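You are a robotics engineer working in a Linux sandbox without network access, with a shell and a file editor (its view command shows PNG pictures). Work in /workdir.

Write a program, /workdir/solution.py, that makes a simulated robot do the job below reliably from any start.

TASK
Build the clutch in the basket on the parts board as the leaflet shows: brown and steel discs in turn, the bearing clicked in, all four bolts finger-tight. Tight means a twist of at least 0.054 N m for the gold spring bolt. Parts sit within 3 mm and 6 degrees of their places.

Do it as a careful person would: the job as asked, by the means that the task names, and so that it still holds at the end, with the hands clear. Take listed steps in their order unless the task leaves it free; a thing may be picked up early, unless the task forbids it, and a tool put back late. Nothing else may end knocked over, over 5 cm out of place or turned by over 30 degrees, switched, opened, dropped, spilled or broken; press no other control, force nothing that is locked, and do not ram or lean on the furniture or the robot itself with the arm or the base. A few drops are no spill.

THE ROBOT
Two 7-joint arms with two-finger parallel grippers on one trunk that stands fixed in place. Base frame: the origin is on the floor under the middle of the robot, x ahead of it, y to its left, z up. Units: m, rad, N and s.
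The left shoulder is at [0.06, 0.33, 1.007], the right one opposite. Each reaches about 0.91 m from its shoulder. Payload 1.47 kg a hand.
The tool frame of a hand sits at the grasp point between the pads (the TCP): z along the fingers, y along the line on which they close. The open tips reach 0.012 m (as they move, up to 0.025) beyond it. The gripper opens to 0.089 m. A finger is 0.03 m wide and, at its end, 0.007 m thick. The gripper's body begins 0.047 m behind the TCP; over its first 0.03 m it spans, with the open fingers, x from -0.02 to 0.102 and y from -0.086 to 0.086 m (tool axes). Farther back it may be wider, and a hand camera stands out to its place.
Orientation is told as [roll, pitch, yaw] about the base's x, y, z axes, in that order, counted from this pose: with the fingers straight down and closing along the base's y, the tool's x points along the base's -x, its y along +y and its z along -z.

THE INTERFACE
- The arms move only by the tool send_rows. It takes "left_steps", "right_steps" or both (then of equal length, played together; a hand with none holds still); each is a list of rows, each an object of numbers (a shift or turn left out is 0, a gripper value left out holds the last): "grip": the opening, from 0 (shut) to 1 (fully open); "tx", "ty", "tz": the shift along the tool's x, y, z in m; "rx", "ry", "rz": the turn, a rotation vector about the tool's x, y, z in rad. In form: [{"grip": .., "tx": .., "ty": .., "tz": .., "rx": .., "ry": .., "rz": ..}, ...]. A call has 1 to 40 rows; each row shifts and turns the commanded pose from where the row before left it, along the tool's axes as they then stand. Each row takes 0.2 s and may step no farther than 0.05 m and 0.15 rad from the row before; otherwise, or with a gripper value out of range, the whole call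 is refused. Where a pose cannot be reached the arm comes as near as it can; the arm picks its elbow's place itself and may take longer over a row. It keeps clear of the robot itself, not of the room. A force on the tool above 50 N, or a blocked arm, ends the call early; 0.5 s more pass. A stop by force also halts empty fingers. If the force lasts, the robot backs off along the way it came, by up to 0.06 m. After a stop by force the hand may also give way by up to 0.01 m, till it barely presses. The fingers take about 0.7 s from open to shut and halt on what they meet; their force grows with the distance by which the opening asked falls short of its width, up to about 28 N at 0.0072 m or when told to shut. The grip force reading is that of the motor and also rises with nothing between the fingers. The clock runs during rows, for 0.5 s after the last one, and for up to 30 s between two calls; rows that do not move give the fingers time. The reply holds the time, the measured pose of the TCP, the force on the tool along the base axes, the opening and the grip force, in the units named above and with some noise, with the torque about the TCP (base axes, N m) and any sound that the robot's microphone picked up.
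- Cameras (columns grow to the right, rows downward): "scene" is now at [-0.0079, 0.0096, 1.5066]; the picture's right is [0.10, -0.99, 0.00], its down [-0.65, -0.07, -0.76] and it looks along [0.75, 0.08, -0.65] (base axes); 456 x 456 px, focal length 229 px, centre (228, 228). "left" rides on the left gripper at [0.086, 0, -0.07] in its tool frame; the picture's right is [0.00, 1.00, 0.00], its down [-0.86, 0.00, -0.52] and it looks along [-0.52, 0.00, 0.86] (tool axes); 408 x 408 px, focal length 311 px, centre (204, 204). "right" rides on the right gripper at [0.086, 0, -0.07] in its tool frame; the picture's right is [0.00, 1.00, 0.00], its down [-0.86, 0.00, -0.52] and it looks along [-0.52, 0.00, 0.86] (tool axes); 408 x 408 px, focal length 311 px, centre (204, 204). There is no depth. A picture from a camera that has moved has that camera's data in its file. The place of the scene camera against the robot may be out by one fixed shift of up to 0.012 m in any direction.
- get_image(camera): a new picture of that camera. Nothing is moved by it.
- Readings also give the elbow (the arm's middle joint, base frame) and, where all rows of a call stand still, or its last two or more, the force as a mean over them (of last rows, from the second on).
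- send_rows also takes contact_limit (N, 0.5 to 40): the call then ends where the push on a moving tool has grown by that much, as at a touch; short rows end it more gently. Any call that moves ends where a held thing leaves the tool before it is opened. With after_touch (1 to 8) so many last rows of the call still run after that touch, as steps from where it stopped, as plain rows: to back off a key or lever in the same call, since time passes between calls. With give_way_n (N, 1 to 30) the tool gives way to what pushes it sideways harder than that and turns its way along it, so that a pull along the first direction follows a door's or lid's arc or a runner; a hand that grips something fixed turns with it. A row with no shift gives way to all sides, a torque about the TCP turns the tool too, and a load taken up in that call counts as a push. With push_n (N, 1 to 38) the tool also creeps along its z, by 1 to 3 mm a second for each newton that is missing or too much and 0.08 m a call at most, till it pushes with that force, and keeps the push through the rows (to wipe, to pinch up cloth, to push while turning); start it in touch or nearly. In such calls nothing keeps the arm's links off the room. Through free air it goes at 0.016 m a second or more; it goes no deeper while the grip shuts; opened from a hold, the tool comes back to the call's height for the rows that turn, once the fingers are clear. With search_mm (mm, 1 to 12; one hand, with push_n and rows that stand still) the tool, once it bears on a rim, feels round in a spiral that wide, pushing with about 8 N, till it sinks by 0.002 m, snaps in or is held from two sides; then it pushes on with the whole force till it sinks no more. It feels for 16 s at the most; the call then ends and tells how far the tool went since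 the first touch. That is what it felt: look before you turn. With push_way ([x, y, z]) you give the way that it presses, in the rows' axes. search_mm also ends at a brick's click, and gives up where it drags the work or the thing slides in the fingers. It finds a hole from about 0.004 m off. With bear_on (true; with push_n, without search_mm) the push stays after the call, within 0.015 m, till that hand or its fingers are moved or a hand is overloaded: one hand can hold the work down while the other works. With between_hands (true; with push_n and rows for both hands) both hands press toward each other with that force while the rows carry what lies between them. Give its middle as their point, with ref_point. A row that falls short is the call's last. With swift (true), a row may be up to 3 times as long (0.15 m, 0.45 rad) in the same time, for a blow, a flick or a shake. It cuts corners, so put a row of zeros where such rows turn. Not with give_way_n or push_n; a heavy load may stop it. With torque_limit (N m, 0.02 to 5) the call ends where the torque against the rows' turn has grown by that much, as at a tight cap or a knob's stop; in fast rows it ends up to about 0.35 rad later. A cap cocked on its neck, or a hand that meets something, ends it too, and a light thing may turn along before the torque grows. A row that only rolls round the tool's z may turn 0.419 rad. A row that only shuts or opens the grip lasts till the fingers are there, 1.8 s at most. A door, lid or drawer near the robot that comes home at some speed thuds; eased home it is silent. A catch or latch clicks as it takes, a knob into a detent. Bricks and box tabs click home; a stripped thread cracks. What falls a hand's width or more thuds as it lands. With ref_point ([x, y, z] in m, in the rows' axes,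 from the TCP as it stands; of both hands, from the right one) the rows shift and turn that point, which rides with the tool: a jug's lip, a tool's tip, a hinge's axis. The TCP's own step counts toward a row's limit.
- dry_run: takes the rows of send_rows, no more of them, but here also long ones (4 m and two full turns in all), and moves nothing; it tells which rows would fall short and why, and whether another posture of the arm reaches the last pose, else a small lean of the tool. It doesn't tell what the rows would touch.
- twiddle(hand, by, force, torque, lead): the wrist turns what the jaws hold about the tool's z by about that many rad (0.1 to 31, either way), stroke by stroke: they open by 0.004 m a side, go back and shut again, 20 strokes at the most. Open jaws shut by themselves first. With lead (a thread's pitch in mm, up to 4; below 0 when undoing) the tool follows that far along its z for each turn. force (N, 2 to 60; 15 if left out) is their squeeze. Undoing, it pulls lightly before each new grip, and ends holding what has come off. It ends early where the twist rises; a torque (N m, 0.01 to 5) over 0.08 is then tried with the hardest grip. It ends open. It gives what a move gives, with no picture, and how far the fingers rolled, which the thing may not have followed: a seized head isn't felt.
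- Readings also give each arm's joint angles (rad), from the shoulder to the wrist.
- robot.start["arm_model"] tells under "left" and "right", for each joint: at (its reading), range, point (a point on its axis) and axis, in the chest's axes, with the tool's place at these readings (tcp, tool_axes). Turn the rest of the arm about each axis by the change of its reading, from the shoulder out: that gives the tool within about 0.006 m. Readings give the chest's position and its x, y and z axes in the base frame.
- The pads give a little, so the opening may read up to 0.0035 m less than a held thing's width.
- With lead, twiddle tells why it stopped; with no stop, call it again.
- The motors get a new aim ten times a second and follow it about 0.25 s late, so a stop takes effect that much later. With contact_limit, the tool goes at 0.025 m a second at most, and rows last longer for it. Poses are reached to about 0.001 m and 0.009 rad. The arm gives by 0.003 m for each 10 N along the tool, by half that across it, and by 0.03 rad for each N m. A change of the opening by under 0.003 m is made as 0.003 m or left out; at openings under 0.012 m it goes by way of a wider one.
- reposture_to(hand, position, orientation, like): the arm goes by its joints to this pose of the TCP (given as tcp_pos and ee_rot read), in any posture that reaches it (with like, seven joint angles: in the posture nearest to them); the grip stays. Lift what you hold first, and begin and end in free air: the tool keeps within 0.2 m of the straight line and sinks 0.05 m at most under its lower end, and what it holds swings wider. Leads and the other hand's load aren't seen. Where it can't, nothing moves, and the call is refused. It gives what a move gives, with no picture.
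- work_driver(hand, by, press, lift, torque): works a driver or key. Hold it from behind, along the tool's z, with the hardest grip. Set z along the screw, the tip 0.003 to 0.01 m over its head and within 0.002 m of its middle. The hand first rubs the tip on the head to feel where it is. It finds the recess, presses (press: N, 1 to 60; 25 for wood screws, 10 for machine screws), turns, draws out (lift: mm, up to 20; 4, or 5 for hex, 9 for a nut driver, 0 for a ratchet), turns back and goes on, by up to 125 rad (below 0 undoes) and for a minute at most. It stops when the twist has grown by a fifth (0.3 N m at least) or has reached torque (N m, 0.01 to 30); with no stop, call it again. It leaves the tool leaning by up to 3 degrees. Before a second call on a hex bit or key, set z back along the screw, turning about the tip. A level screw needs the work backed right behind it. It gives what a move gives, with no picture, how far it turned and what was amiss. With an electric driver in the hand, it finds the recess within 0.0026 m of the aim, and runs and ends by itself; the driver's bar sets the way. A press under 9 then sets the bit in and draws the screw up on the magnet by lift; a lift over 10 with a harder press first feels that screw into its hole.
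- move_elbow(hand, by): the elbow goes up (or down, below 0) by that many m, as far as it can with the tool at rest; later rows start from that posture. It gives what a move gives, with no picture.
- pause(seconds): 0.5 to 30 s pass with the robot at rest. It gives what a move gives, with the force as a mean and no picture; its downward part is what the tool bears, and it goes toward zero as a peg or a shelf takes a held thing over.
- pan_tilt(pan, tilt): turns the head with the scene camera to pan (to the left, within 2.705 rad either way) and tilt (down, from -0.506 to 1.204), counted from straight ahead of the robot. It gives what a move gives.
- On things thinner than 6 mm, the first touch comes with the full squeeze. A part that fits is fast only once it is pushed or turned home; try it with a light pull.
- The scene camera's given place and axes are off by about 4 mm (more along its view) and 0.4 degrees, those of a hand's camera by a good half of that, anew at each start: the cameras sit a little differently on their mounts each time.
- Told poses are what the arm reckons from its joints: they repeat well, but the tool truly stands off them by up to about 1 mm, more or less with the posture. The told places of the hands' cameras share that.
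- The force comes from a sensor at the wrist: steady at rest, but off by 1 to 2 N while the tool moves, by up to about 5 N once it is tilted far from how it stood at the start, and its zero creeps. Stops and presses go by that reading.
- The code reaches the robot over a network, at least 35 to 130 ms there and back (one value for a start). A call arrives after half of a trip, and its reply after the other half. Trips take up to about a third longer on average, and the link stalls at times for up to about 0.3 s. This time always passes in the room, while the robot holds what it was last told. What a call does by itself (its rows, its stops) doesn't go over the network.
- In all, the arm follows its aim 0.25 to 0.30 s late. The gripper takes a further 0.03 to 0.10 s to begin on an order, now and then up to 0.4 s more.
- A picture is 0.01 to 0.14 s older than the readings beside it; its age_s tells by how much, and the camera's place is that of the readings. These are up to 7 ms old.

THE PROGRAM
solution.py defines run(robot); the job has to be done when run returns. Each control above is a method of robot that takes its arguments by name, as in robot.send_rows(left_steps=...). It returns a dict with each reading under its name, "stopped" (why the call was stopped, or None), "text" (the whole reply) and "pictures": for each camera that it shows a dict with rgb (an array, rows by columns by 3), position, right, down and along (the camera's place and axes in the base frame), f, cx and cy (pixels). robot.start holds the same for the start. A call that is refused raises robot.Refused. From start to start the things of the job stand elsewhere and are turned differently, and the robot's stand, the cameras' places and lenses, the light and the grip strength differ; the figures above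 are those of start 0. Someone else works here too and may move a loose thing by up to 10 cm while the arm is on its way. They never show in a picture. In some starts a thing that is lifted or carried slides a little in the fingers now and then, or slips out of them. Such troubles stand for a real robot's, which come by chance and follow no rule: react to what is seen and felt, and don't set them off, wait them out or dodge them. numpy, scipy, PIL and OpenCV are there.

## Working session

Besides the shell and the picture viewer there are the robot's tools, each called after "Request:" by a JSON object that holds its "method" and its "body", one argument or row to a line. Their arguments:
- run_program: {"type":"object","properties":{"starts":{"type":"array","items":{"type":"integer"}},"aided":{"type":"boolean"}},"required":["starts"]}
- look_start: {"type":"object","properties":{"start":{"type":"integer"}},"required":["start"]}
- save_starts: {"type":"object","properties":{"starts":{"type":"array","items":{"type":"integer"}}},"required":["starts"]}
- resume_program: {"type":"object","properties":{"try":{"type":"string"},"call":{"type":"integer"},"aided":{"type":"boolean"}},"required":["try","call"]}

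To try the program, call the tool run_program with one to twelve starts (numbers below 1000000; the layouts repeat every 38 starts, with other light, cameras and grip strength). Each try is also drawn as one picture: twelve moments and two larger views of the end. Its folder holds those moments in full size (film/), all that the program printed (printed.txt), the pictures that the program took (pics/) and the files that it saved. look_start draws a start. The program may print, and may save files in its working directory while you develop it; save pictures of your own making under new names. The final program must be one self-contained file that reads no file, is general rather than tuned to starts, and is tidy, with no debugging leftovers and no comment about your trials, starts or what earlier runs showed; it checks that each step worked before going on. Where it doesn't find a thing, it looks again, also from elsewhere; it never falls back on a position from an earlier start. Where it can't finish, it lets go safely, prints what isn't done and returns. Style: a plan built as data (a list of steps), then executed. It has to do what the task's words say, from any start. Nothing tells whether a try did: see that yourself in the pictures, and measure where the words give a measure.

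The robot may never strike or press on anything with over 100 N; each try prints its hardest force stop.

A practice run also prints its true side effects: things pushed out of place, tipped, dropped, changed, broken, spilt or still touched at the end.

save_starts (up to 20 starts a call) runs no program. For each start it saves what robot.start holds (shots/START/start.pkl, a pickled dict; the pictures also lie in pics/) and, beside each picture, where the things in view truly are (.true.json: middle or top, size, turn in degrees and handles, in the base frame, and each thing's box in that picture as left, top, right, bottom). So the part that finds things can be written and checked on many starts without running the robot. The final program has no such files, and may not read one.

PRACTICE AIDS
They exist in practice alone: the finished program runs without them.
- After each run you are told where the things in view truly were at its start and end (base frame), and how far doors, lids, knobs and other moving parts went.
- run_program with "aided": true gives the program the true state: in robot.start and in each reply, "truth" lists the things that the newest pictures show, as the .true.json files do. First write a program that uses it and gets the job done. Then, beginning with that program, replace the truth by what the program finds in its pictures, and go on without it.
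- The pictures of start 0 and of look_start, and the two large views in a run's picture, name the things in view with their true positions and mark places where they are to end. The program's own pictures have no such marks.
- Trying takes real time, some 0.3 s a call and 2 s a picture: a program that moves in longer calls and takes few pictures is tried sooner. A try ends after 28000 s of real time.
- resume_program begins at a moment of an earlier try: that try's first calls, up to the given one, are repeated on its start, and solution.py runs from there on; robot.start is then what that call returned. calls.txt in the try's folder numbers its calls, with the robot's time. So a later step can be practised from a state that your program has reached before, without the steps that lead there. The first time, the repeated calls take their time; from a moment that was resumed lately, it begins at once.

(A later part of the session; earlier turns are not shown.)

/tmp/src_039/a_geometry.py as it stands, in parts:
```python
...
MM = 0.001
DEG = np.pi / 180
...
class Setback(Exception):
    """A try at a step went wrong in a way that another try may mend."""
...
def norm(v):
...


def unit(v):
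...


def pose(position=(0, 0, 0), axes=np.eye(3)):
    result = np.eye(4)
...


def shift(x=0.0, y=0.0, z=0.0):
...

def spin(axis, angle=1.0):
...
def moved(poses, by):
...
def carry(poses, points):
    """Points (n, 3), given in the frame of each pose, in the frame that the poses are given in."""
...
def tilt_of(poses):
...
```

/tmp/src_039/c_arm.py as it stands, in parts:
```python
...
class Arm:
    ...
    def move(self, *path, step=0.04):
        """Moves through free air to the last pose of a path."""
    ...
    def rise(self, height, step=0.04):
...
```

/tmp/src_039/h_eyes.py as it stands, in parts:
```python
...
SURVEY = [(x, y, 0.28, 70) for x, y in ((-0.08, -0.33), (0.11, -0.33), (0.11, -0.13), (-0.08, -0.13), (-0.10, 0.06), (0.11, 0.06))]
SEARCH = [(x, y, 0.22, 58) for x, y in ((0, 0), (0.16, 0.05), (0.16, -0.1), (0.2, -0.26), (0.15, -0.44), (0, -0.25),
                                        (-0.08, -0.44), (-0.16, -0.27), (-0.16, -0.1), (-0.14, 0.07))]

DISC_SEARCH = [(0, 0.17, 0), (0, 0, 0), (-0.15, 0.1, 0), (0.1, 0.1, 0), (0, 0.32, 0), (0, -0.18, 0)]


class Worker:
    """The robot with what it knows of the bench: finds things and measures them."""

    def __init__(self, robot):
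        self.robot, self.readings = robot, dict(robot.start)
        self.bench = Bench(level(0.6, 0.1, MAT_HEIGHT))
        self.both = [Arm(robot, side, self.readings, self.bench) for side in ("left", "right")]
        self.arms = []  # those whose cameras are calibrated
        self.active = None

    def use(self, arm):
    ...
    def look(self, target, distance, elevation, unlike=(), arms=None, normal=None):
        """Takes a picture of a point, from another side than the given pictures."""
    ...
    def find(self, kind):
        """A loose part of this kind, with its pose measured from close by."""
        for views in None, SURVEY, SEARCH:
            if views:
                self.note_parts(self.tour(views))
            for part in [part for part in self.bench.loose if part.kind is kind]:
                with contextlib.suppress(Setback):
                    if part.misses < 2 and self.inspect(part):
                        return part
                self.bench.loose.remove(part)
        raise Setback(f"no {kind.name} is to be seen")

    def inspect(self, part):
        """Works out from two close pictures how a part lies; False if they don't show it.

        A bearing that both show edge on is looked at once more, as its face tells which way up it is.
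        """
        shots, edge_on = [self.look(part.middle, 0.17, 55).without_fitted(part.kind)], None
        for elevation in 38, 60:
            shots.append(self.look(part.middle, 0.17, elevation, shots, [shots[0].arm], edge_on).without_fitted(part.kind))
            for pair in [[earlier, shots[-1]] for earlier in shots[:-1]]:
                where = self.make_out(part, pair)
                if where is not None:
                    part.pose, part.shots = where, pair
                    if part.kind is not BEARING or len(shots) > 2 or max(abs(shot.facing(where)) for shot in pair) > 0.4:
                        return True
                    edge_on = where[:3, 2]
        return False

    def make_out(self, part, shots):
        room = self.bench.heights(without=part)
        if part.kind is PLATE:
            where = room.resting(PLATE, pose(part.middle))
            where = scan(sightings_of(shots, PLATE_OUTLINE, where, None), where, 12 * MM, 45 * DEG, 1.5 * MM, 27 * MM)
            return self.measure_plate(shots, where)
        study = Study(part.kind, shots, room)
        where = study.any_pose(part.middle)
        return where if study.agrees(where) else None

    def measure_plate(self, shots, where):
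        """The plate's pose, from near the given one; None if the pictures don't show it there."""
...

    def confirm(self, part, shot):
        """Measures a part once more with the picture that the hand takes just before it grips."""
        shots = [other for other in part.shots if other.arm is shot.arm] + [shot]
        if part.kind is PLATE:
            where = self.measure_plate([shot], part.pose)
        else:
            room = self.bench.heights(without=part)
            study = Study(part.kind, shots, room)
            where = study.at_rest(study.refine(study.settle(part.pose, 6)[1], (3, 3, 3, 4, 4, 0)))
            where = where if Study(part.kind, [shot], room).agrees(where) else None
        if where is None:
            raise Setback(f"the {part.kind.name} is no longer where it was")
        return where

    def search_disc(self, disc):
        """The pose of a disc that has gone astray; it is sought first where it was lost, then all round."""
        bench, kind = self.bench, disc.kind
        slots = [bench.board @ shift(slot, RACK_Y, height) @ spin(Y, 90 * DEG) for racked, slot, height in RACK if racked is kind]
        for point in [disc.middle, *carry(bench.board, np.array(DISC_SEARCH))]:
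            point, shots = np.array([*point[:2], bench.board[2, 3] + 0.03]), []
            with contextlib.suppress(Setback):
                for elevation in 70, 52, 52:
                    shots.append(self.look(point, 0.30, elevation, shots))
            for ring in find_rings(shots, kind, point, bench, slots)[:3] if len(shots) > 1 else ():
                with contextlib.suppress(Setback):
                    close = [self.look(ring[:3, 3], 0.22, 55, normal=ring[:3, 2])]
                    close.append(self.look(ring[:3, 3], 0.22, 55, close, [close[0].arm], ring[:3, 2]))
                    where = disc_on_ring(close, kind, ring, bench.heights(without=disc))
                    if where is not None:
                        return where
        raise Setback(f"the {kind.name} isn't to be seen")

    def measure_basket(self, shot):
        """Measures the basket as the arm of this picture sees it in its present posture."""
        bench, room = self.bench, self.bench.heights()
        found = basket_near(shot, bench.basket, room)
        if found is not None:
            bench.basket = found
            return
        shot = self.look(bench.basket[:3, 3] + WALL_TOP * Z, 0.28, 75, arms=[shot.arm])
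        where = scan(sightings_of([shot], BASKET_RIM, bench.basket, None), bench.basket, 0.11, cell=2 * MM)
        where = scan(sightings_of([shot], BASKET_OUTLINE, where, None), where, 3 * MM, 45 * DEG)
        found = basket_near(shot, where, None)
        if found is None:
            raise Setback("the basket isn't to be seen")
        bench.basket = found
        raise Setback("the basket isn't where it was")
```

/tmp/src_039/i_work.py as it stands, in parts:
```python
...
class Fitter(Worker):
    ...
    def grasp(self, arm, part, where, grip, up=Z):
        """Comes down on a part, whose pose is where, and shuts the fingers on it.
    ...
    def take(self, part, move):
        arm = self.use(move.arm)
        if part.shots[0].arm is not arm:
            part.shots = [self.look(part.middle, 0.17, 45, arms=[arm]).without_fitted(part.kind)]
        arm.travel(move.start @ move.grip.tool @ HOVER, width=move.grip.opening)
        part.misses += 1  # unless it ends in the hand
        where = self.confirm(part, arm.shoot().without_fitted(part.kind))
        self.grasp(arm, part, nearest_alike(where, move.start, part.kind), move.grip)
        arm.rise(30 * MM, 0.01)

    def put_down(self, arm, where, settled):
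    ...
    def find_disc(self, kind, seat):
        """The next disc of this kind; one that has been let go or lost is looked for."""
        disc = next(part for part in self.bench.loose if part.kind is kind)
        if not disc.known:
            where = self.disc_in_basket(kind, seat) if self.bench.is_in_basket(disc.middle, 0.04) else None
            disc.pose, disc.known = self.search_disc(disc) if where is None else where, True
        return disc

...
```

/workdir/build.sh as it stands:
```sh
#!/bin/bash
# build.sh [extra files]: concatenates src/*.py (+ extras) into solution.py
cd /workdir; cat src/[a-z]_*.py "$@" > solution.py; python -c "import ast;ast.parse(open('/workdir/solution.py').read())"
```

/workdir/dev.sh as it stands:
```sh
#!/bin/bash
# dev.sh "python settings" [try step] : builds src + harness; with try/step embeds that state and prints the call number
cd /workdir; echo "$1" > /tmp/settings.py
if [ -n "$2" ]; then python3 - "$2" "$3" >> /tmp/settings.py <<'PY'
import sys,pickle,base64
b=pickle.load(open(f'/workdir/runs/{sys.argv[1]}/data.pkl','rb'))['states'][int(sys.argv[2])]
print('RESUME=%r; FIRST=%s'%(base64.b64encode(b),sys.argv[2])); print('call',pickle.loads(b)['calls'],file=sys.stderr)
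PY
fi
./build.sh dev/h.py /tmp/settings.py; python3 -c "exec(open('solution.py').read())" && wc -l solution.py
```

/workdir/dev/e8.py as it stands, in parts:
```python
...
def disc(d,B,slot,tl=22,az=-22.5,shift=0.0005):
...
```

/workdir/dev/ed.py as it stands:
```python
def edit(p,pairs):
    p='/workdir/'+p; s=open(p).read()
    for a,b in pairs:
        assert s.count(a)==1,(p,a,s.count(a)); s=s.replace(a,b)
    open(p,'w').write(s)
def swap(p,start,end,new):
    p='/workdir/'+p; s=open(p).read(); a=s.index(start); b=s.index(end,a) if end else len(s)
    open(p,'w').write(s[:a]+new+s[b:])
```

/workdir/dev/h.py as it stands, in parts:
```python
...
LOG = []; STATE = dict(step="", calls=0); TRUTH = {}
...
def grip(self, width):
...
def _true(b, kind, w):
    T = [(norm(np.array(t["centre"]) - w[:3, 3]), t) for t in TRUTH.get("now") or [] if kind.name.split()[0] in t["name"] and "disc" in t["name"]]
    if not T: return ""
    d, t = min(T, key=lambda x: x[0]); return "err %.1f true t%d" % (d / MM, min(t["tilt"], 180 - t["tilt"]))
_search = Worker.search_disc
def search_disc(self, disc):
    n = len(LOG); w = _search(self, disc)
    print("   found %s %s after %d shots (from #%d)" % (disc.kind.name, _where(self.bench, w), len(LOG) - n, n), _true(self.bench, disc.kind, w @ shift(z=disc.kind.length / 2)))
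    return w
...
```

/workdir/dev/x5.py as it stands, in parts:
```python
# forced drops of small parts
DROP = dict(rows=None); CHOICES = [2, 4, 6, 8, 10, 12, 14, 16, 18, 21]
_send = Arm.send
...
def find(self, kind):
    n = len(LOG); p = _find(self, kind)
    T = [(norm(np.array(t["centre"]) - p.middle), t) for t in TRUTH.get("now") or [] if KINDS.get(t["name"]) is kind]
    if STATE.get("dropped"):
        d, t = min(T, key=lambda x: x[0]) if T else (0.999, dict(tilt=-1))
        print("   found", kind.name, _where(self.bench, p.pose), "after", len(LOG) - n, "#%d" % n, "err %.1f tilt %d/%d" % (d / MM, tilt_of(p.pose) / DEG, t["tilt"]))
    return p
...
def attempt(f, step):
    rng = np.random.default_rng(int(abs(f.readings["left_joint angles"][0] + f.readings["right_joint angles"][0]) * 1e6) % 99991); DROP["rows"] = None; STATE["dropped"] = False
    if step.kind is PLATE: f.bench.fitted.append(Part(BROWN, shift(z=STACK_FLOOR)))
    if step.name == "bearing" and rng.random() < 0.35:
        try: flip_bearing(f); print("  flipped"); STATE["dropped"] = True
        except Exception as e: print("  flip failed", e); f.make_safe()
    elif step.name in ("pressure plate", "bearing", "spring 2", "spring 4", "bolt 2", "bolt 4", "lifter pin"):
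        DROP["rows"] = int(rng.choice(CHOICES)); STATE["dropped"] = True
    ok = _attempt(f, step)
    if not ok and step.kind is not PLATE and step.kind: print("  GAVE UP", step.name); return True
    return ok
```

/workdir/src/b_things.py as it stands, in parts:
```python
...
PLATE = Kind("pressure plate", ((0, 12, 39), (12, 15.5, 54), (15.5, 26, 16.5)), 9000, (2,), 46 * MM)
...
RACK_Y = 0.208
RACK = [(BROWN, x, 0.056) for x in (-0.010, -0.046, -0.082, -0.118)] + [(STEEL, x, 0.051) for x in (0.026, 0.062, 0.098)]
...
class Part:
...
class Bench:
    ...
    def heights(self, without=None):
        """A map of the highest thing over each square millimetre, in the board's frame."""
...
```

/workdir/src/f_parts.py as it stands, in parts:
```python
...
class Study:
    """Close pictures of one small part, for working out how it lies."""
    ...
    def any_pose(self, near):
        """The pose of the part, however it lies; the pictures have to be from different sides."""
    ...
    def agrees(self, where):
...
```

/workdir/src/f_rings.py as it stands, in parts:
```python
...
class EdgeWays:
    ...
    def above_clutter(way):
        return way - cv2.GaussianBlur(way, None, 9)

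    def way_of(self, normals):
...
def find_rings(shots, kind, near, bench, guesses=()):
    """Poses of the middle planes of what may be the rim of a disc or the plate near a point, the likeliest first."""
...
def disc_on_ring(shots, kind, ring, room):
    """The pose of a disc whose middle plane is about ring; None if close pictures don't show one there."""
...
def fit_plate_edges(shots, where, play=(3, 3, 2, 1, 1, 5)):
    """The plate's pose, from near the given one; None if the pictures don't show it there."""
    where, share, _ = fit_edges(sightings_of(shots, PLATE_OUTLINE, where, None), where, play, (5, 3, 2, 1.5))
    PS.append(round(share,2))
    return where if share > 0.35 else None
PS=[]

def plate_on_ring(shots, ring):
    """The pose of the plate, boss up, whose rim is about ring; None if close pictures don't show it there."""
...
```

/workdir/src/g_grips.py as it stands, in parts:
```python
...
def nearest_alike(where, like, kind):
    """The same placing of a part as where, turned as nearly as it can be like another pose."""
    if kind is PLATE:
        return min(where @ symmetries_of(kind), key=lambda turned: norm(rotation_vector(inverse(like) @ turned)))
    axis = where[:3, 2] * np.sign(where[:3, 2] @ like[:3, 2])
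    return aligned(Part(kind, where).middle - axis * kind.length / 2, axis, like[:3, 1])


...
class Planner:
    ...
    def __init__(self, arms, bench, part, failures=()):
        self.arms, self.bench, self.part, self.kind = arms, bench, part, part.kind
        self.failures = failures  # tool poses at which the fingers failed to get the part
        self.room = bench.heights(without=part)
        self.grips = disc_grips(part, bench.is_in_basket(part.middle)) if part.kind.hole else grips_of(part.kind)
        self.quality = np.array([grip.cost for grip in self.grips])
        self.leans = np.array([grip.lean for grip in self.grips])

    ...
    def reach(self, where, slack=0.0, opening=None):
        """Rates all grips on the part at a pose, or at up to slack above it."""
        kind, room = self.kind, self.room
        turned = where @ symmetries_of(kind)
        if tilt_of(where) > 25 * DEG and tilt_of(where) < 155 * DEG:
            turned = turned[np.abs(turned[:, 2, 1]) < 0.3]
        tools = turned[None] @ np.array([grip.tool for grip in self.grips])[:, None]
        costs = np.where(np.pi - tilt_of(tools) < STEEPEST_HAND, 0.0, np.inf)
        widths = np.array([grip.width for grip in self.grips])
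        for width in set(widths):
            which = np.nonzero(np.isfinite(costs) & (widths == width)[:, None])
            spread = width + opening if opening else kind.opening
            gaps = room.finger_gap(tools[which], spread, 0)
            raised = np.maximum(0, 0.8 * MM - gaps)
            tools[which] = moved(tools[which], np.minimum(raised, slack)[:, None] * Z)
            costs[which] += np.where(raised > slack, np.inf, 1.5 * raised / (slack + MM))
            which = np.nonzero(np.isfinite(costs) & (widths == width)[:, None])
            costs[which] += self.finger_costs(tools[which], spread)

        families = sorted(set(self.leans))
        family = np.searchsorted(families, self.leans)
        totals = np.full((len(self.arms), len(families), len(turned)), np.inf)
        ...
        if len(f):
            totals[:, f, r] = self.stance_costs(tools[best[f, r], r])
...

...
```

```bash
cd /workdir && python3 - <<'E'
exec(open('/workdir/dev/ed.py').read())
edit('src/f_rings.py',[("    PS.append(round(share,2))\n    return where if share > 0.35 else None\nPS=[]\n","    return where if share > 0.42 else None\n\n")])
swap('src/h_eyes.py','DISC_SEARCH = ','\n\nclass Worker','''RING_SEARCH = [(0, 0.17, 0), (0, 0, 0), (-0.15, 0.1, 0), (0.1, 0.1, 0), (0, 0.32, 0), (0.08, -0.17, 0), (-0.12, -0.15, 0), (0.03, -0.34, 0)]
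''')
edit('src/h_eyes.py',[
("(-0.14, 0.07))]\n\nRING","(-0.14, 0.07))]\nRING"),
('''        for views in None, SURVEY, SEARCH:
''','''        if kind is PLATE:
            return self.find_plate()
        for views in None, SURVEY, SEARCH:
'''),
('''                where = self.make_out(part, pair)
                if where is not None:
''','''                study = Study(part.kind, pair, self.bench.heights(without=part))
                where = study.any_pose(part.middle)
                if study.agrees(where):
'''),
("for shot in pair) > 0.4:","for shot in pair) > 0.45:"),
("            where = self.measure_plate([shot], part.pose)","            where = fit_plate_edges([shot], part.pose)"),
])
swap('src/h_eyes.py','    def make_out(','    def confirm(','''    def find_plate(self):
        bench = self.bench
        plate = next((part for part in bench.loose if part.kind is PLATE), Part(PLATE, bench.board @ shift(0.06, -0.18)))
        bench.loose = [plate] + [part for part in bench.loose if part.kind is not PLATE]
        self.search_ring(plate)
        return plate

''')
swap('src/h_eyes.py','    def search_disc(','    def measure_basket(','''    def search_ring(self, part):
        """Finds out how a disc or the plate lies; it is sought first where it should be, then all round."""
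        bench, kind = self.bench, part.kind
        slots = [bench.board @ shift(slot, RACK_Y, height) @ spin(Y, 90 * DEG) for racked, slot, height in RACK if racked is kind]
        points = np.vstack([part.middle, carry(bench.board, np.array(RING_SEARCH))])
        for point in points[norm(points - part.middle).argsort()]:
            point, shots = np.array([*point[:2], bench.board[2, 3] + 0.03]), []
            with contextlib.suppress(Setback):
                for elevation in 70, 52, 52:
                    shots.append(self.look(point, 0.30, elevation, shots))
            for ring in find_rings(shots, kind, point, bench, slots)[:3] if len(shots) > 1 else ():
                with contextlib.suppress(Setback):
                    close = [self.look(ring[:3, 3], 0.22, 55, normal=ring[:3, 2])]
                    close.append(self.look(ring[:3, 3], 0.22, 55, close, [close[0].arm], ring[:3, 2]))
                    where = disc_on_ring(close, kind, ring, bench.heights(without=part)) if kind.hole else plate_on_ring(close, ring)
                    if where is not None:
                        part.pose, part.shots, part.known = where, close, True
                        return
        raise Setback(f"the {kind.name} isn't to be seen")

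''')
edit('src/i_work.py',[
('''            disc.pose, disc.known = self.search_disc(disc) if where is None else where, True
''','''            if where is None:
                self.search_ring(disc)
            else:
                disc.pose, disc.known = where, True
'''),
('''        self.grasp(arm, part, nearest_alike(where, move.start, part.kind), move.grip)
        arm.rise(30 * MM, 0.01)
''','''        up = unit(Z + where[:3, 2]) if part.kind is PLATE else Z
        self.grasp(arm, part, nearest_alike(where, move.start, part.kind), move.grip, up)
        if up[2] < np.cos(5 * DEG):
            arm.move(moved(arm.aim, 20 * MM * up), step=0.01)
        arm.rise(30 * MM, 0.01)
'''),
])
edit('src/g_grips.py',[
('''        self.quality = np.array''','''        if part.kind is PLATE and tilt_of(part.pose) > 10 * DEG:
            level_roll = spin(Z, np.arctan2(part.pose[2, 1], part.pose[2, 0]))
            self.grips = [replace(grip, tool=level_roll @ grip.tool) for grip in self.grips]
        self.quality = np.array'''),
("turned = turned[np.abs(turned[:, 2, 1]) < 0.3]","turned = turned[np.abs((turned @ self.grips[0].tool)[:, 2, 1]) < 0.3]"),
])
edit('dev/h.py',[
('''_search = Worker.search_disc
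def search_disc(self, disc):
    n = len(LOG); w = _search(self, disc)
''','''_search = Worker.search_ring
def search_disc(self, disc):
    n = len(LOG); _search(self, disc); w = disc.pose
'''),("    return w\nWorker.search_disc = search_disc","Worker.search_ring = search_disc")])
E
grep -n "search_disc\|measure_plate\|make_out\|DISC_SEARCH" src/*.py; cat dev/p1.py
```

```text
# plans every part of every layout from the saved truth
exec(open('/workdir/dev/lib.py').read())
A=pickle.load(open('/workdir/dev/allp.pkl','rb')); SEAT={s.kind:s.seat for s in PLAN if s.skill is Fitter.fit_part}
for k in SMALL_PARTS: print(k.name,len(grips_of(k)),end='; ')
def world(n):
    st=load_start(n); B=Bs[n]; b=Bench(level(0,0,0)); b.set_board(level(B[0],B[1],MAT_HEIGHT,B[2])); b.leaflet=b.board@shift(0.2,0,TABLE_TOP)
    arms=[]
    for side in 'left','right':
        a=Arm.__new__(Arm); a.side=side; a.bench=b; a.chain=Chain(st['arm_model'][side],pose(st['chest position'],np.array(st['chest axes']).T)); arms.append(a)
    for key,(c,t) in A[n].items():
        k=KINDS.get(t['name'])
        if k:
            tl=t['tilt']*DEG; ax=Z*np.cos(tl)+heading((t['yaw']-90)*DEG)*np.sin(tl)
            p=Part(k,along_axis(np.array(t['centre']),ax,k) if tl else level(*t['centre'],t['yaw']*DEG)@shift(z=-k.length/2))
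            if not any(norm(q.middle-p.middle)<0.008 for q in b.loose): b.loose.append(p)
    return b,arms
def bite(g,k):
    return max(np.quantile(inset(g.tool,np.linspace(l,h,20)[:,None]*Z,g.width),1-1.7*MM/(h-l)) for l,h,r in k.body if abs(2*r-g.width)<1e-4) if g.give==3.5*MM else -1
if __name__=='__main__' and len(sys.argv)>1:
  for n in eval(sys.argv[1]):
    b,arms=world(n); out=[]; t=time.time()
    for s in PLAN:
        if s.skill is not Fitter.fit_part: continue
        p=next((p for p in b.loose if p.kind is s.kind),None)
        if p:
            pl=Planner(arms,b,p); txt=s.kind.name.split()[-1][:2]+('%d'%round(tilt_of(p.pose)/DEG) if tilt_of(p.pose)>.1 else '')+':'
            try:
                for _ in range(5):
                    m=pl.next_move(b.basket@pose(s.seat),SOCKETS[s.kind].slack); bt=bite(m.grip,s.kind)/MM
                    txt+='%s%d%s'%(m.arm.side[0],abs(round(m.grip.lean/DEG)),'(b%.1f)'%bt if bt<3 else '')
                    if m.end is None: txt+='ROUGH'; break
                    if m.settled is None: break
                    p.pose=m.settled; txt+='>%d'%round(tilt_of(m.end)/DEG)
            except Setback as e: txt+='NONE'
            out.append(txt); b.loose.remove(p)
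        b.fitted.append(Part(s.kind,pose(s.seat)@shift(z=-6*MM*(s.kind is BOLT))))
    print(n,' '.join(out),'%ds'%(time.time()-t),flush=True)
```

```bash
cd /workdir && sed -i 's/rng.random() < 0.35/rng.random() < 0.4/' dev/x5.py && python3 - <<'E'
exec(open('/workdir/dev/ed.py').read())
edit('dev/x5.py',[("    if STATE.get(\"dropped\"):","    if STATE.get(\"dropped\") and kind is not PLATE:"),
("CHOICES = [2, 4, 6, 8, 10, 12, 14, 16, 18, 21]","CHOICES = [8, 10, 11, 12, 13, 14, 15, 16, 17, 18, 19, 20]")])
edit('dev/h.py',[('''kind.name.split()[0] in t["name"] and "disc" in t["name"]]''','''kind.name.split()[0] in t["name"] and kind.name.split()[1] in t["name"]]''')])
E
./dev.sh "$(cat dev/x5.py)
SKIP=('disc','tightening'); LAST=10"
```

```text
2525 solution.py
```

Request:
{"method": "run_program", "body": {
  "starts": [1903,1904,1908,1909,1914,1918,1921,1922,1923,1925,1926,1929],
  "aided": true
}}

```text
start 1903: the program ran to its end; ended at 725 s after 412 calls; force stops 0; side effects: none; picture: runs/040_start1903/film.png
truly, at the start (base frame, m): brown friction disc middle [0.457, 0.198, 0.81], turned -90.0 degrees; steel clutch disc middle [0.601, 0.198, 0.805], turned -90.0 degrees; brown friction disc middle [0.493, 0.198, 0.81], turned -90.0 degrees; steel clutch disc middle [0.637, 0.198, 0.805], turned -90.0 degrees; brown friction disc middle [0.529, 0.198, 0.81], turned -90.0 degrees; steel clutch disc middle [0.673, 0.198, 0.805], turned -90.0 degrees; brown friction disc middle [0.565, 0.198, 0.81], turned -90.0 degrees; four-cup pressure plate middle [0.676, -0.181, 0.765], turned -80.0 degrees; red clutch spring middle [0.471, -0.062, 0.766], turned 154.0 degrees; red clutch spring middle [0.476, -0.111, 0.766], turned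 130.0 degrees; red clutch spring middle [0.699, -0.069, 0.766], turned -150.0 degrees; red clutch spring middle [0.676, -0.31, 0.766], turned -85.0 degrees; black lifter pin middle [0.582, -0.319, 0.761], turned -180.0 degrees; gold spring bolt middle [0.409, -0.121, 0.751], turned 103.0 degrees; gold spring bolt middle [0.432, -0.278, 0.763], turned -177.0 degrees; gold spring bolt middle [0.444, -0.008, 0.763], turned -9.0 degrees
truly, at the end (base frame, m): brown friction disc middle [0.457, 0.198, 0.81], turned -90.0 degrees; steel clutch disc middle [0.601, 0.198, 0.806], turned -90.0 degrees; brown friction disc middle [0.493, 0.198, 0.81], turned -90.0 degrees; steel clutch disc middle [0.637, 0.198, 0.806], turned -90.0 degrees; brown friction disc middle [0.529, 0.198, 0.81], turned -90.0 degrees; steel clutch disc middle [0.673, 0.198, 0.806], turned -90.0 degrees; brown friction disc middle [0.565, 0.198, 0.81], turned -90.0 degrees; four-cup pressure plate middle [0.576, -0.01, 0.791], turned -89.0 degrees; red clutch spring middle [0.471, -0.062, 0.766], turned 154.0 degrees; red clutch spring middle [0.476, -0.111, 0.766], turned 130.0 degrees; gold spring bolt middle [0.444, -0.008, 0.763], turned -9.0 degrees; blue release bearing middle [0.576, -0.01, 0.802], turned -123.0 degrees
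10 clicking the bearing in  c411 t716  g0.0 T52.8 | [ 0.9 -0.6  0.1] t0 y-123

start 1904: the program ran to its end; ended at 973 s after 470 calls; force stops 0; side effects: none; picture: runs/040_start1904/film.png
truly, at the start (base frame, m): brown friction disc middle [0.457, 0.298, 0.81], turned -90.0 degrees; steel clutch disc middle [0.601, 0.298, 0.805], turned -90.0 degrees; brown friction disc middle [0.493, 0.298, 0.81], turned -90.0 degrees; steel clutch disc middle [0.637, 0.298, 0.805], turned -90.0 degrees; brown friction disc middle [0.529, 0.298, 0.81], turned -90.0 degrees; steel clutch disc middle [0.673, 0.298, 0.805], turned -90.0 degrees; brown friction disc middle [0.565, 0.298, 0.81], turned -90.0 degrees; four-cup pressure plate middle [0.667, -0.065, 0.765], turned -167.0 degrees; red clutch spring middle [0.398, 0.009, 0.754], turned -145.0 degrees; red clutch spring middle [0.43, 0.069, 0.766], turned 104.0 degrees; red clutch spring middle [0.553, -0.173, 0.766], turned -56.0 degrees; red clutch spring middle [0.569, -0.225, 0.766], turned -36.0 degrees; black lifter pin middle [0.585, -0.258, 0.761], turned 19.0 degrees; gold spring bolt middle [0.682, -0.163, 0.763], turned 0.0 degrees; gold spring bolt middle [0.467, 0.114, 0.763], turned 8.0 degrees; gold spring bolt middle [0.434, -0.075, 0.763], turned -117.0 degrees
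truly, at the end (base frame, m): brown friction disc middle [0.457, 0.298, 0.81], turned -90.0 degrees; steel clutch disc middle [0.601, 0.298, 0.805], turned -90.0 degrees; brown friction disc middle [0.493, 0.298, 0.81], turned -90.0 degrees; steel clutch disc middle [0.637, 0.298, 0.805], turned -90.0 degrees; brown friction disc middle [0.529, 0.298, 0.81], turned -90.0 degrees; steel clutch disc middle [0.673, 0.298, 0.805], turned -90.0 degrees; brown friction disc middle [0.565, 0.298, 0.81], turned -90.0 degrees; four-cup pressure plate middle [0.576, 0.09, 0.791], turned 90.0 degrees; red clutch spring middle [0.398, 0.009, 0.754], turned -145.0 degrees; red clutch spring middle [0.43, 0.069, 0.766], turned 104.0 degrees; red clutch spring middle [0.553, -0.173, 0.766], turned -56.0 degrees; red clutch spring middle [0.569, -0.225, 0.766], turned -36.0 degrees; black lifter pin middle [0.585, -0.258, 0.761], turned 19.0 degrees; gold spring bolt middle [0.682, -0.163, 0.763], turned 0.0 degrees; gold spring bolt middle [0.467, -0.252, 0.763], turned 143.0 degrees; blue release bearing middle [0.576, 0.09, 0.802], turned 39.0 degrees
10 clicking the bearing in  c469 t965  g0.0 T53.2 | [0.8 0.5 0.8] t0 y39

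start 1908: the program ran to its end; ended at 757 s after 428 calls; force stops 0; side effects: none; picture: runs/040_start1908/film.png
truly, at the start (base frame, m): brown friction disc middle [0.457, 0.298, 0.81], turned -90.0 degrees; steel clutch disc middle [0.601, 0.298, 0.805], turned -90.0 degrees; brown friction disc middle [0.493, 0.298, 0.81], turned -90.0 degrees; steel clutch disc middle [0.637, 0.298, 0.805], turned -90.0 degrees; brown friction disc middle [0.529, 0.298, 0.81], turned -90.0 degrees; steel clutch disc middle [0.673, 0.298, 0.805], turned -90.0 degrees; brown friction disc middle [0.565, 0.298, 0.81], turned -90.0 degrees; four-cup pressure plate middle [0.548, -0.106, 0.765], turned 173.0 degrees; red clutch spring middle [0.4, -0.079, 0.754], turned -16.0 degrees; red clutch spring middle [0.427, 0.133, 0.766], turned -149.0 degrees; red clutch spring middle [0.445, -0.172, 0.766], turned -40.0 degrees; red clutch spring middle [0.692, -0.221, 0.766], turned -127.0 degrees; black lifter pin middle [0.405, -0.263, 0.75], turned -136.0 degrees; gold spring bolt middle [0.731, -0.164, 0.751], turned -113.0 degrees; gold spring bolt middle [0.432, 0.007, 0.763], turned -6.0 degrees; gold spring bolt middle [0.697, -0.004, 0.763], turned 106.0 degrees
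truly, at the end (base frame, m): brown friction disc middle [0.457, 0.298, 0.81], turned -90.0 degrees; steel clutch disc middle [0.601, 0.298, 0.805], turned -90.0 degrees; brown friction disc middle [0.493, 0.298, 0.81], turned -90.0 degrees; steel clutch disc middle [0.637, 0.298, 0.805], turned -90.0 degrees; brown friction disc middle [0.529, 0.298, 0.81], turned -90.0 degrees; steel clutch disc middle [0.673, 0.298, 0.805], turned -90.0 degrees; brown friction disc middle [0.565, 0.298, 0.81], turned -90.0 degrees; four-cup pressure plate middle [0.575, 0.091, 0.791], turned 0.0 degrees; red clutch spring middle [0.427, 0.133, 0.766], turned -149.0 degrees; gold spring bolt middle [0.731, -0.164, 0.751], turned -113.0 degrees; gold spring bolt middle [0.498, -0.019, 0.762], turned 12.0 degrees; gold spring bolt middle [0.697, -0.004, 0.763], turned 106.0 degrees
10 clicking the bearing in  c425 t747  g0.0 T53.1 | [0.2 0.4 0.5] t0 y-86

start 1909: the program ran to its end; ended at 555 s after 317 calls; force stops 0; side effects: none; picture: runs/040_start1909/film.png
truly, at the start (base frame, m): brown friction disc middle [0.457, 0.248, 0.81], turned -90.0 degrees; steel clutch disc middle [0.601, 0.248, 0.805], turned -90.0 degrees; brown friction disc middle [0.493, 0.248, 0.81], turned -90.0 degrees; steel clutch disc middle [0.637, 0.248, 0.805], turned -90.0 degrees; brown friction disc middle [0.529, 0.248, 0.81], turned -90.0 degrees; steel clutch disc middle [0.673, 0.248, 0.805], turned -90.0 degrees; brown friction disc middle [0.565, 0.248, 0.81], turned -90.0 degrees; four-cup pressure plate middle [0.635, -0.14, 0.765], turned -90.0 degrees; red clutch spring middle [0.678, 0.098, 0.766], turned -169.0 degrees; red clutch spring middle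 [0.599, -0.055, 0.766], turned 133.0 degrees; red clutch spring middle [0.672, 0.047, 0.766], turned -155.0 degrees; red clutch spring middle [0.693, -0.296, 0.766], turned 32.0 degrees; black lifter pin middle [0.647, -0.296, 0.761], turned 10.0 degrees; gold spring bolt middle [0.699, -0.02, 0.763], turned -126.0 degrees; gold spring bolt middle [0.396, 0.043, 0.751], turned -63.0 degrees; gold spring bolt middle [0.441, 0.064, 0.763], turned -123.0 degrees
truly, at the end (base frame, m): brown friction disc middle [0.457, 0.248, 0.81], turned -90.0 degrees; steel clutch disc middle [0.601, 0.248, 0.805], turned -90.0 degrees; brown friction disc middle [0.493, 0.248, 0.81], turned -90.0 degrees; steel clutch disc middle [0.637, 0.248, 0.805], turned -90.0 degrees; brown friction disc middle [0.529, 0.248, 0.81], turned -90.0 degrees; steel clutch disc middle [0.673, 0.248, 0.805], turned -90.0 degrees; brown friction disc middle [0.565, 0.248, 0.81], turned -90.0 degrees; four-cup pressure plate middle [0.575, 0.04, 0.791], turned -90.0 degrees; red clutch spring middle [0.693, -0.296, 0.766], turned 32.0 degrees; black lifter pin middle [0.647, -0.296, 0.761], turned 10.0 degrees; gold spring bolt middle [0.699, -0.02, 0.763], turned -126.0 degrees; gold spring bolt middle [0.412, -0.402, 0.75], turned -41.0 degrees; blue release bearing middle [0.575, 0.04, 0.802], turned 71.0 degrees
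10 clicking the bearing in  c315 t546  g0.0 T51.9 | [ 1.1  0.  -0.5] t0 y71

start 1914: the program ran to its end; ended at 841 s after 456 calls; force stops 0; side effects: none; picture: runs/040_start1914/film.png
truly, at the start (base frame, m): brown friction disc middle [0.507, 0.198, 0.81], turned -90.0 degrees; steel clutch disc middle [0.651, 0.198, 0.805], turned -90.0 degrees; brown friction disc middle [0.543, 0.198, 0.81], turned -90.0 degrees; steel clutch disc middle [0.687, 0.198, 0.805], turned -90.0 degrees; brown friction disc middle [0.579, 0.198, 0.81], turned -90.0 degrees; steel clutch disc middle [0.723, 0.198, 0.805], turned -90.0 degrees; brown friction disc middle [0.615, 0.198, 0.81], turned -90.0 degrees; four-cup pressure plate middle [0.685, -0.19, 0.765], turned -90.0 degrees; red clutch spring middle [0.777, -0.008, 0.754], turned -40.0 degrees; red clutch spring middle [0.771, -0.158, 0.754], turned -7.0 degrees; red clutch spring middle [0.496, -0.261, 0.766], turned -28.0 degrees; red clutch spring middle [0.771, -0.367, 0.749], turned 57.0 degrees; black lifter pin middle [0.528, -0.368, 0.75], turned 129.0 degrees; gold spring bolt middle [0.482, -0.131, 0.763], turned -13.0 degrees; gold spring bolt middle [0.586, -0.164, 0.763], turned -17.0 degrees; gold spring bolt middle [0.738, -0.108, 0.763], turned -103.0 degrees
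truly, at the end (base frame, m): brown friction disc middle [0.507, 0.198, 0.81], turned -90.0 degrees; steel clutch disc middle [0.651, 0.198, 0.805], turned -90.0 degrees; brown friction disc middle [0.543, 0.198, 0.81], turned -90.0 degrees; steel clutch disc middle [0.687, 0.198, 0.805], turned -90.0 degrees; brown friction disc middle [0.579, 0.198, 0.81], turned -90.0 degrees; steel clutch disc middle [0.723, 0.198, 0.805], turned -90.0 degrees; brown friction disc middle [0.615, 0.198, 0.81], turned -90.0 degrees; four-cup pressure plate middle [0.626, -0.01, 0.791], turned -90.0 degrees; blue release bearing middle [0.626, -0.01, 0.802], turned -127.0 degrees
10 clicking the bearing in  c455 t833  g0.0 T52.7 | [ 1.2 -0.4  0.7] t0 y-127

start 1918: the program ran to its end; ended at 992 s after 507 calls; force stops 0; side effects: none; picture: runs/040_start1918/film.png
truly, at the start (base frame, m): brown friction disc middle [0.507, 0.348, 0.81], turned -90.0 degrees; steel clutch disc middle [0.651, 0.348, 0.805], turned -90.0 degrees; brown friction disc middle [0.543, 0.348, 0.81], turned -90.0 degrees; steel clutch disc middle [0.687, 0.348, 0.805], turned -90.0 degrees; brown friction disc middle [0.579, 0.348, 0.81], turned -90.0 degrees; steel clutch disc middle [0.723, 0.348, 0.805], turned -90.0 degrees; brown friction disc middle [0.615, 0.348, 0.81], turned -90.0 degrees; four-cup pressure plate middle [0.685, -0.04, 0.765], turned -90.0 degrees; red clutch spring middle [0.727, 0.045, 0.766], turned 10.0 degrees; red clutch spring middle [0.483, 0.041, 0.766], turned 176.0 degrees; red clutch spring middle [0.455, -0.078, 0.749], turned -87.0 degrees; red clutch spring middle [0.689, -0.166, 0.766], turned -23.0 degrees; black lifter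 pin middle [0.706, -0.22, 0.75], turned 163.0 degrees; gold spring bolt middle [0.624, 0.039, 0.763], turned 99.0 degrees; gold spring bolt middle [0.77, -0.108, 0.751], turned 180.0 degrees; gold spring bolt middle [0.5, 0.12, 0.763], turned 11.0 degrees
truly, at the end (base frame, m): brown friction disc middle [0.507, 0.348, 0.81], turned -90.0 degrees; steel clutch disc middle [0.651, 0.348, 0.805], turned -90.0 degrees; brown friction disc middle [0.543, 0.348, 0.81], turned -90.0 degrees; steel clutch disc middle [0.687, 0.348, 0.805], turned -90.0 degrees; brown friction disc middle [0.579, 0.348, 0.81], turned -90.0 degrees; steel clutch disc middle [0.723, 0.348, 0.805], turned -90.0 degrees; brown friction disc middle [0.615, 0.348, 0.81], turned -90.0 degrees; four-cup pressure plate middle [0.626, 0.14, 0.791], turned -89.0 degrees; gold spring bolt middle [0.617, 0.062, 0.763], turned -42.0 degrees; gold spring bolt middle [0.5, 0.12, 0.763], turned 11.0 degrees; blue release bearing middle [0.626, 0.14, 0.802], turned -172.0 degrees
10 clicking the bearing in  c506 t985  g0.0 T53.7 | [1.1 0.2 0.2] t0 y-172

start 1921: the program ran to its end; ended at 571 s after 319 calls; force stops 0; side effects: none; picture: runs/040_start1921/film.png
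truly, at the start (base frame, m): brown friction disc middle [0.457, 0.298, 0.81], turned -90.0 degrees; steel clutch disc middle [0.601, 0.298, 0.805], turned -90.0 degrees; brown friction disc middle [0.493, 0.298, 0.81], turned -90.0 degrees; steel clutch disc middle [0.637, 0.298, 0.805], turned -90.0 degrees; brown friction disc middle [0.529, 0.298, 0.81], turned -90.0 degrees; steel clutch disc middle [0.673, 0.298, 0.805], turned -90.0 degrees; brown friction disc middle [0.565, 0.298, 0.81], turned -90.0 degrees; four-cup pressure plate middle [0.635, -0.09, 0.765], turned -90.0 degrees; red clutch spring middle [0.699, -0.01, 0.766], turned 125.0 degrees; red clutch spring middle [0.745, -0.185, 0.754], turned 43.0 degrees; red clutch spring middle [0.437, -0.012, 0.766], turned -15.0 degrees; red clutch spring middle [0.618, -0.249, 0.766], turned -8.0 degrees; black lifter pin middle [0.725, -0.194, 0.747], turned 86.0 degrees; gold spring bolt middle [0.47, 0.104, 0.763], turned -92.0 degrees; gold spring bolt middle [0.529, -0.193, 0.763], turned 2.0 degrees; gold spring bolt middle [0.402, -0.133, 0.751], turned -59.0 degrees
truly, at the end (base frame, m): brown friction disc middle [0.458, 0.299, 0.81], turned -90.0 degrees; steel clutch disc middle [0.602, 0.299, 0.805], turned -90.0 degrees; brown friction disc middle [0.494, 0.299, 0.81], turned -90.0 degrees; steel clutch disc middle [0.638, 0.299, 0.805], turned -90.0 degrees; brown friction disc middle [0.53, 0.299, 0.81], turned -90.0 degrees; steel clutch disc middle [0.674, 0.299, 0.805], turned -90.0 degrees; brown friction disc middle [0.566, 0.299, 0.81], turned -90.0 degrees; four-cup pressure plate middle [0.578, 0.092, 0.791], turned 89.0 degrees; red clutch spring middle [0.7, -0.009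, 0.766], turned 125.0 degrees; red clutch spring middle [0.745, -0.185, 0.754], turned 43.0 degrees; red clutch spring middle [0.619, -0.248, 0.766], turned -8.0 degrees; black lifter pin middle [0.725, -0.194, 0.747], turned 86.0 degrees; gold spring bolt middle [0.471, 0.105, 0.763], turned -92.0 degrees; gold spring bolt middle [0.53, -0.192, 0.763], turned 2.0 degrees; blue release bearing middle [0.603, 0.014, 0.758], turned -9.0 degrees
10 clicking the bearing in  c316 t563  g0.0 -49.8 g0.0 -49.5 g0.0 T49.6 g0.0 -49.6 |

start 1922: the program ran to its end; ended at 798 s after 445 calls; force stops 0; side effects: none; picture: runs/040_start1922/film.png
truly, at the start (base frame, m): brown friction disc middle [0.457, 0.248, 0.81], turned -90.0 degrees; steel clutch disc middle [0.601, 0.248, 0.805], turned -90.0 degrees; brown friction disc middle [0.493, 0.248, 0.81], turned -90.0 degrees; steel clutch disc middle [0.637, 0.248, 0.805], turned -90.0 degrees; brown friction disc middle [0.529, 0.248, 0.81], turned -90.0 degrees; steel clutch disc middle [0.673, 0.248, 0.805], turned -90.0 degrees; brown friction disc middle [0.565, 0.248, 0.81], turned -90.0 degrees; four-cup pressure plate middle [0.583, -0.2, 0.765], turned 171.0 degrees; red clutch spring middle [0.438, -0.19, 0.766], turned -15.0 degrees; red clutch spring middle [0.483, 0.089, 0.766], turned -18.0 degrees; red clutch spring middle [0.453, 0.005, 0.766], turned 28.0 degrees; red clutch spring middle [0.4, -0.267, 0.749], turned -92.0 degrees; black lifter pin middle [0.556, -0.333, 0.75], turned -3.0 degrees; gold spring bolt middle [0.436, 0.091, 0.763], turned 160.0 degrees; gold spring bolt middle [0.448, -0.15, 0.763], turned -55.0 degrees; gold spring bolt middle [0.539, -0.057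, 0.763], turned 54.0 degrees
truly, at the end (base frame, m): brown friction disc middle [0.457, 0.248, 0.81], turned -90.0 degrees; steel clutch disc middle [0.601, 0.248, 0.805], turned -90.0 degrees; brown friction disc middle [0.493, 0.248, 0.81], turned -90.0 degrees; steel clutch disc middle [0.637, 0.248, 0.805], turned -90.0 degrees; brown friction disc middle [0.529, 0.248, 0.81], turned -90.0 degrees; steel clutch disc middle [0.673, 0.248, 0.805], turned -90.0 degrees; brown friction disc middle [0.565, 0.248, 0.81], turned -90.0 degrees; four-cup pressure plate middle [0.576, 0.041, 0.791], turned 0.0 degrees; red clutch spring middle [0.483, 0.089, 0.766], turned -18.0 degrees; red clutch spring middle [0.4, -0.267, 0.749], turned -92.0 degrees; gold spring bolt middle [0.436, 0.091, 0.763], turned 160.0 degrees; blue release bearing middle [0.576, 0.041, 0.802], turned 43.0 degrees
10 clicking the bearing in  c442 t789  g0.0 T52.8 | [ 1.1  1.2 -0.3] t0 y43

start 1923: the program ran to its end; ended at 802 s after 441 calls; force stops 0; side effects: none; picture: runs/040_start1923/film.png
truly, at the start (base frame, m): brown friction disc middle [0.457, 0.298, 0.81], turned -90.0 degrees; steel clutch disc middle [0.601, 0.298, 0.805], turned -90.0 degrees; brown friction disc middle [0.493, 0.298, 0.81], turned -90.0 degrees; steel clutch disc middle [0.637, 0.298, 0.805], turned -90.0 degrees; brown friction disc middle [0.529, 0.298, 0.81], turned -90.0 degrees; steel clutch disc middle [0.673, 0.298, 0.805], turned -90.0 degrees; brown friction disc middle [0.565, 0.298, 0.81], turned -90.0 degrees; four-cup pressure plate middle [0.635, -0.09, 0.765], turned -90.0 degrees; red clutch spring middle [0.719, -0.149, 0.754], turned 91.0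 degrees; red clutch spring middle [0.513, -0.066, 0.766], turned -169.0 degrees; red clutch spring middle [0.405, -0.176, 0.754], turned -138.0 degrees; red clutch spring middle [0.728, -0.21, 0.749], turned 90.0 degrees; black lifter pin middle [0.425, -0.271, 0.75], turned -134.0 degrees; gold spring bolt middle [0.398, 0.056, 0.751], turned 14.0 degrees; gold spring bolt middle [0.433, -0.13, 0.763], turned 45.0 degrees; gold spring bolt middle [0.721, -0.035, 0.751], turned 17.0 degrees
truly, at the end (base frame, m): brown friction disc middle [0.457, 0.298, 0.81], turned -90.0 degrees; steel clutch disc middle [0.601, 0.298, 0.805], turned -90.0 degrees; brown friction disc middle [0.493, 0.298, 0.81], turned -90.0 degrees; steel clutch disc middle [0.637, 0.298, 0.805], turned -90.0 degrees; brown friction disc middle [0.529, 0.298, 0.81], turned -90.0 degrees; steel clutch disc middle [0.673, 0.298, 0.805], turned -90.0 degrees; brown friction disc middle [0.565, 0.298, 0.81], turned -90.0 degrees; four-cup pressure plate middle [0.575, 0.091, 0.791], turned 90.0 degrees; red clutch spring middle [0.513, -0.066, 0.766], turned -169.0 degrees; gold spring bolt middle [0.398, 0.056, 0.751], turned 14.0 degrees; blue release bearing middle [0.575, 0.091, 0.802], turned 64.0 degrees
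10 clicking the bearing in  c437 t788  g0.0 T54.1 | [-0.6  0.3  0.7] t0 y64

start 1925: the program ran to its end; ended at 385 s after 220 calls; force stops 0; side effects: none; picture: runs/040_start1925/film.png
truly, at the start (base frame, m): brown friction disc middle [0.457, 0.348, 0.81], turned -90.0 degrees; steel clutch disc middle [0.601, 0.348, 0.805], turned -90.0 degrees; brown friction disc middle [0.493, 0.348, 0.81], turned -90.0 degrees; steel clutch disc middle [0.637, 0.348, 0.805], turned -90.0 degrees; brown friction disc middle [0.529, 0.348, 0.81], turned -90.0 degrees; steel clutch disc middle [0.673, 0.348, 0.805], turned -90.0 degrees; brown friction disc middle [0.565, 0.348, 0.81], turned -90.0 degrees; four-cup pressure plate middle [0.681, -0.058, 0.765], turned 13.0 degrees; red clutch spring middle [0.415, 0.003, 0.754], turned 97.0 degrees; red clutch spring middle [0.396, -0.057, 0.749], turned -89.0 degrees; red clutch spring middle [0.512, 0.03, 0.766], turned 137.0 degrees; red clutch spring middle [0.644, -0.177, 0.766], turned -161.0 degrees; black lifter pin middle [0.409, -0.179, 0.747], turned -90.0 degrees; gold spring bolt middle [0.59, 0.048, 0.763], turned -63.0 degrees; gold spring bolt middle [0.403, 0.132, 0.751], turned 138.0 degrees; gold spring bolt middle [0.398, 0.043, 0.751], turned -88.0 degrees
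truly, at the end (base frame, m): brown friction disc middle [0.457, 0.348, 0.81], turned -90.0 degrees; steel clutch disc middle [0.601, 0.348, 0.805], turned -90.0 degrees; brown friction disc middle [0.493, 0.348, 0.81], turned -90.0 degrees; steel clutch disc middle [0.637, 0.348, 0.805], turned -90.0 degrees; brown friction disc middle [0.529, 0.348, 0.81], turned -90.0 degrees; steel clutch disc middle [0.673, 0.348, 0.805], turned -90.0 degrees; brown friction disc middle [0.565, 0.348, 0.81], turned -90.0 degrees; four-cup pressure plate middle [0.575, 0.141, 0.791], turned 180.0 degrees; red clutch spring middle [0.415, 0.003, 0.754], turned 97.0 degrees; red clutch spring middle [0.396, -0.057, 0.749], turned -89.0 degrees; red clutch spring middle [0.512, 0.03, 0.766], turned 137.0 degrees; red clutch spring middle [0.644, -0.177, 0.766], turned -161.0 degrees; gold spring bolt middle [0.588, 0.037, 0.76], turned -59.0 degrees; gold spring bolt middle [0.578, -0.151, 0.763], turned -142.0 degrees
10 clicking the bearing in  c217 t376  g0.0 T52.8 | [-0.3  1.2  0.1] t0 y-178

start 1926: the program ran to its end; ended at 745 s after 466 calls; force stops 0; side effects: none; picture: runs/040_start1926/film.png
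truly, at the start (base frame, m): brown friction disc middle [0.457, 0.248, 0.81], turned -90.0 degrees; steel clutch disc middle [0.601, 0.248, 0.805], turned -90.0 degrees; brown friction disc middle [0.493, 0.248, 0.81], turned -90.0 degrees; steel clutch disc middle [0.637, 0.248, 0.805], turned -90.0 degrees; brown friction disc middle [0.529, 0.248, 0.81], turned -90.0 degrees; steel clutch disc middle [0.673, 0.248, 0.805], turned -90.0 degrees; brown friction disc middle [0.565, 0.248, 0.81], turned -90.0 degrees; four-cup pressure plate middle [0.635, -0.14, 0.765], turned -90.0 degrees; red clutch spring middle [0.435, -0.112, 0.766], turned 32.0 degrees; red clutch spring middle [0.459, -0.032, 0.766], turned 136.0 degrees; red clutch spring middle [0.587, -0.052, 0.766], turned -137.0 degrees; red clutch spring middle [0.62, -0.323, 0.754], turned -176.0 degrees; black lifter pin middle [0.667, -0.331, 0.75], turned -150.0 degrees; gold spring bolt middle [0.667, -0.001, 0.763], turned 94.0 degrees; gold spring bolt middle [0.457, 0.013, 0.763], turned -44.0 degrees; gold spring bolt middle [0.725, -0.296, 0.751], turned -13.0 degrees
truly, at the end (base frame, m): brown friction disc middle [0.457, 0.248, 0.81], turned -90.0 degrees; steel clutch disc middle [0.601, 0.248, 0.805], turned -90.0 degrees; brown friction disc middle [0.493, 0.248, 0.81], turned -90.0 degrees; steel clutch disc middle [0.637, 0.248, 0.805], turned -90.0 degrees; brown friction disc middle [0.529, 0.248, 0.81], turned -90.0 degrees; steel clutch disc middle [0.673, 0.248, 0.805], turned -90.0 degrees; brown friction disc middle [0.565, 0.248, 0.81], turned -90.0 degrees; four-cup pressure plate middle [0.576, 0.04, 0.791], turned 90.0 degrees; red clutch spring middle [0.459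, -0.032, 0.766], turned 136.0 degrees; red clutch spring middle [0.582, -0.051, 0.766], turned -138.0 degrees; gold spring bolt middle [0.667, -0.001, 0.763], turned 94.0 degrees; gold spring bolt middle [0.483, 0.109, 0.763], turned -170.0 degrees; gold spring bolt middle [0.457, 0.013, 0.763], turned -44.0 degrees; blue release bearing middle [0.576, 0.04, 0.802], turned 50.0 degrees
10 clicking the bearing in  c463 t736  g0.0 T53.9 | [ 0.5 -0.7  0.5] t0 y50

start 1929: the program ran to its end; ended at 883 s after 510 calls; force stops 0; side effects: none; picture: runs/040_start1929/film.png
truly, at the start (base frame, m): brown friction disc middle [0.457, 0.398, 0.81], turned -90.0 degrees; steel clutch disc middle [0.601, 0.398, 0.805], turned -90.0 degrees; brown friction disc middle [0.493, 0.398, 0.81], turned -90.0 degrees; steel clutch disc middle [0.637, 0.398, 0.805], turned -90.0 degrees; brown friction disc middle [0.529, 0.398, 0.81], turned -90.0 degrees; steel clutch disc middle [0.673, 0.398, 0.805], turned -90.0 degrees; brown friction disc middle [0.565, 0.398, 0.81], turned -90.0 degrees; four-cup pressure plate middle [0.635, 0.01, 0.765], turned -90.0 degrees; red clutch spring middle [0.481, 0.194, 0.766], turned -37.0 degrees; red clutch spring middle [0.681, 0.11, 0.766], turned -117.0 degrees; red clutch spring middle [0.415, 0.019, 0.754], turned -114.0 degrees; red clutch spring middle [0.59, -0.181, 0.754], turned 2.0 degrees; black lifter pin middle [0.508, -0.11, 0.761], turned 159.0 degrees; gold spring bolt middle [0.537, -0.027, 0.763], turned -176.0 degrees; gold spring bolt middle [0.443, 0.212, 0.763], turned 26.0 degrees; gold spring bolt middle [0.674, 0.214, 0.763], turned 4.0 degrees
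truly, at the end (base frame, m): brown friction disc middle [0.457, 0.398, 0.81], turned -90.0 degrees; steel clutch disc middle [0.601, 0.398, 0.805], turned -90.0 degrees; brown friction disc middle [0.493, 0.398, 0.81], turned -90.0 degrees; steel clutch disc middle [0.637, 0.398, 0.805], turned -90.0 degrees; brown friction disc middle [0.529, 0.398, 0.81], turned -90.0 degrees; steel clutch disc middle [0.673, 0.398, 0.805], turned -90.0 degrees; brown friction disc middle [0.565, 0.398, 0.81], turned -90.0 degrees; four-cup pressure plate middle [0.576, 0.19, 0.791], turned 0.0 degrees; red clutch spring middle [0.481, 0.194, 0.766], turned -37.0 degrees; gold spring bolt middle [0.443, 0.212, 0.763], turned 26.0 degrees; gold spring bolt middle [0.674, 0.214, 0.763], turned 4.0 degrees; blue release bearing middle [0.576, 0.19, 0.802], turned -55.0 degrees
10 clicking the bearing in  c508 t876  g0.0 T52.9 | [1.3 0.5 0.3] t0 y-55
```

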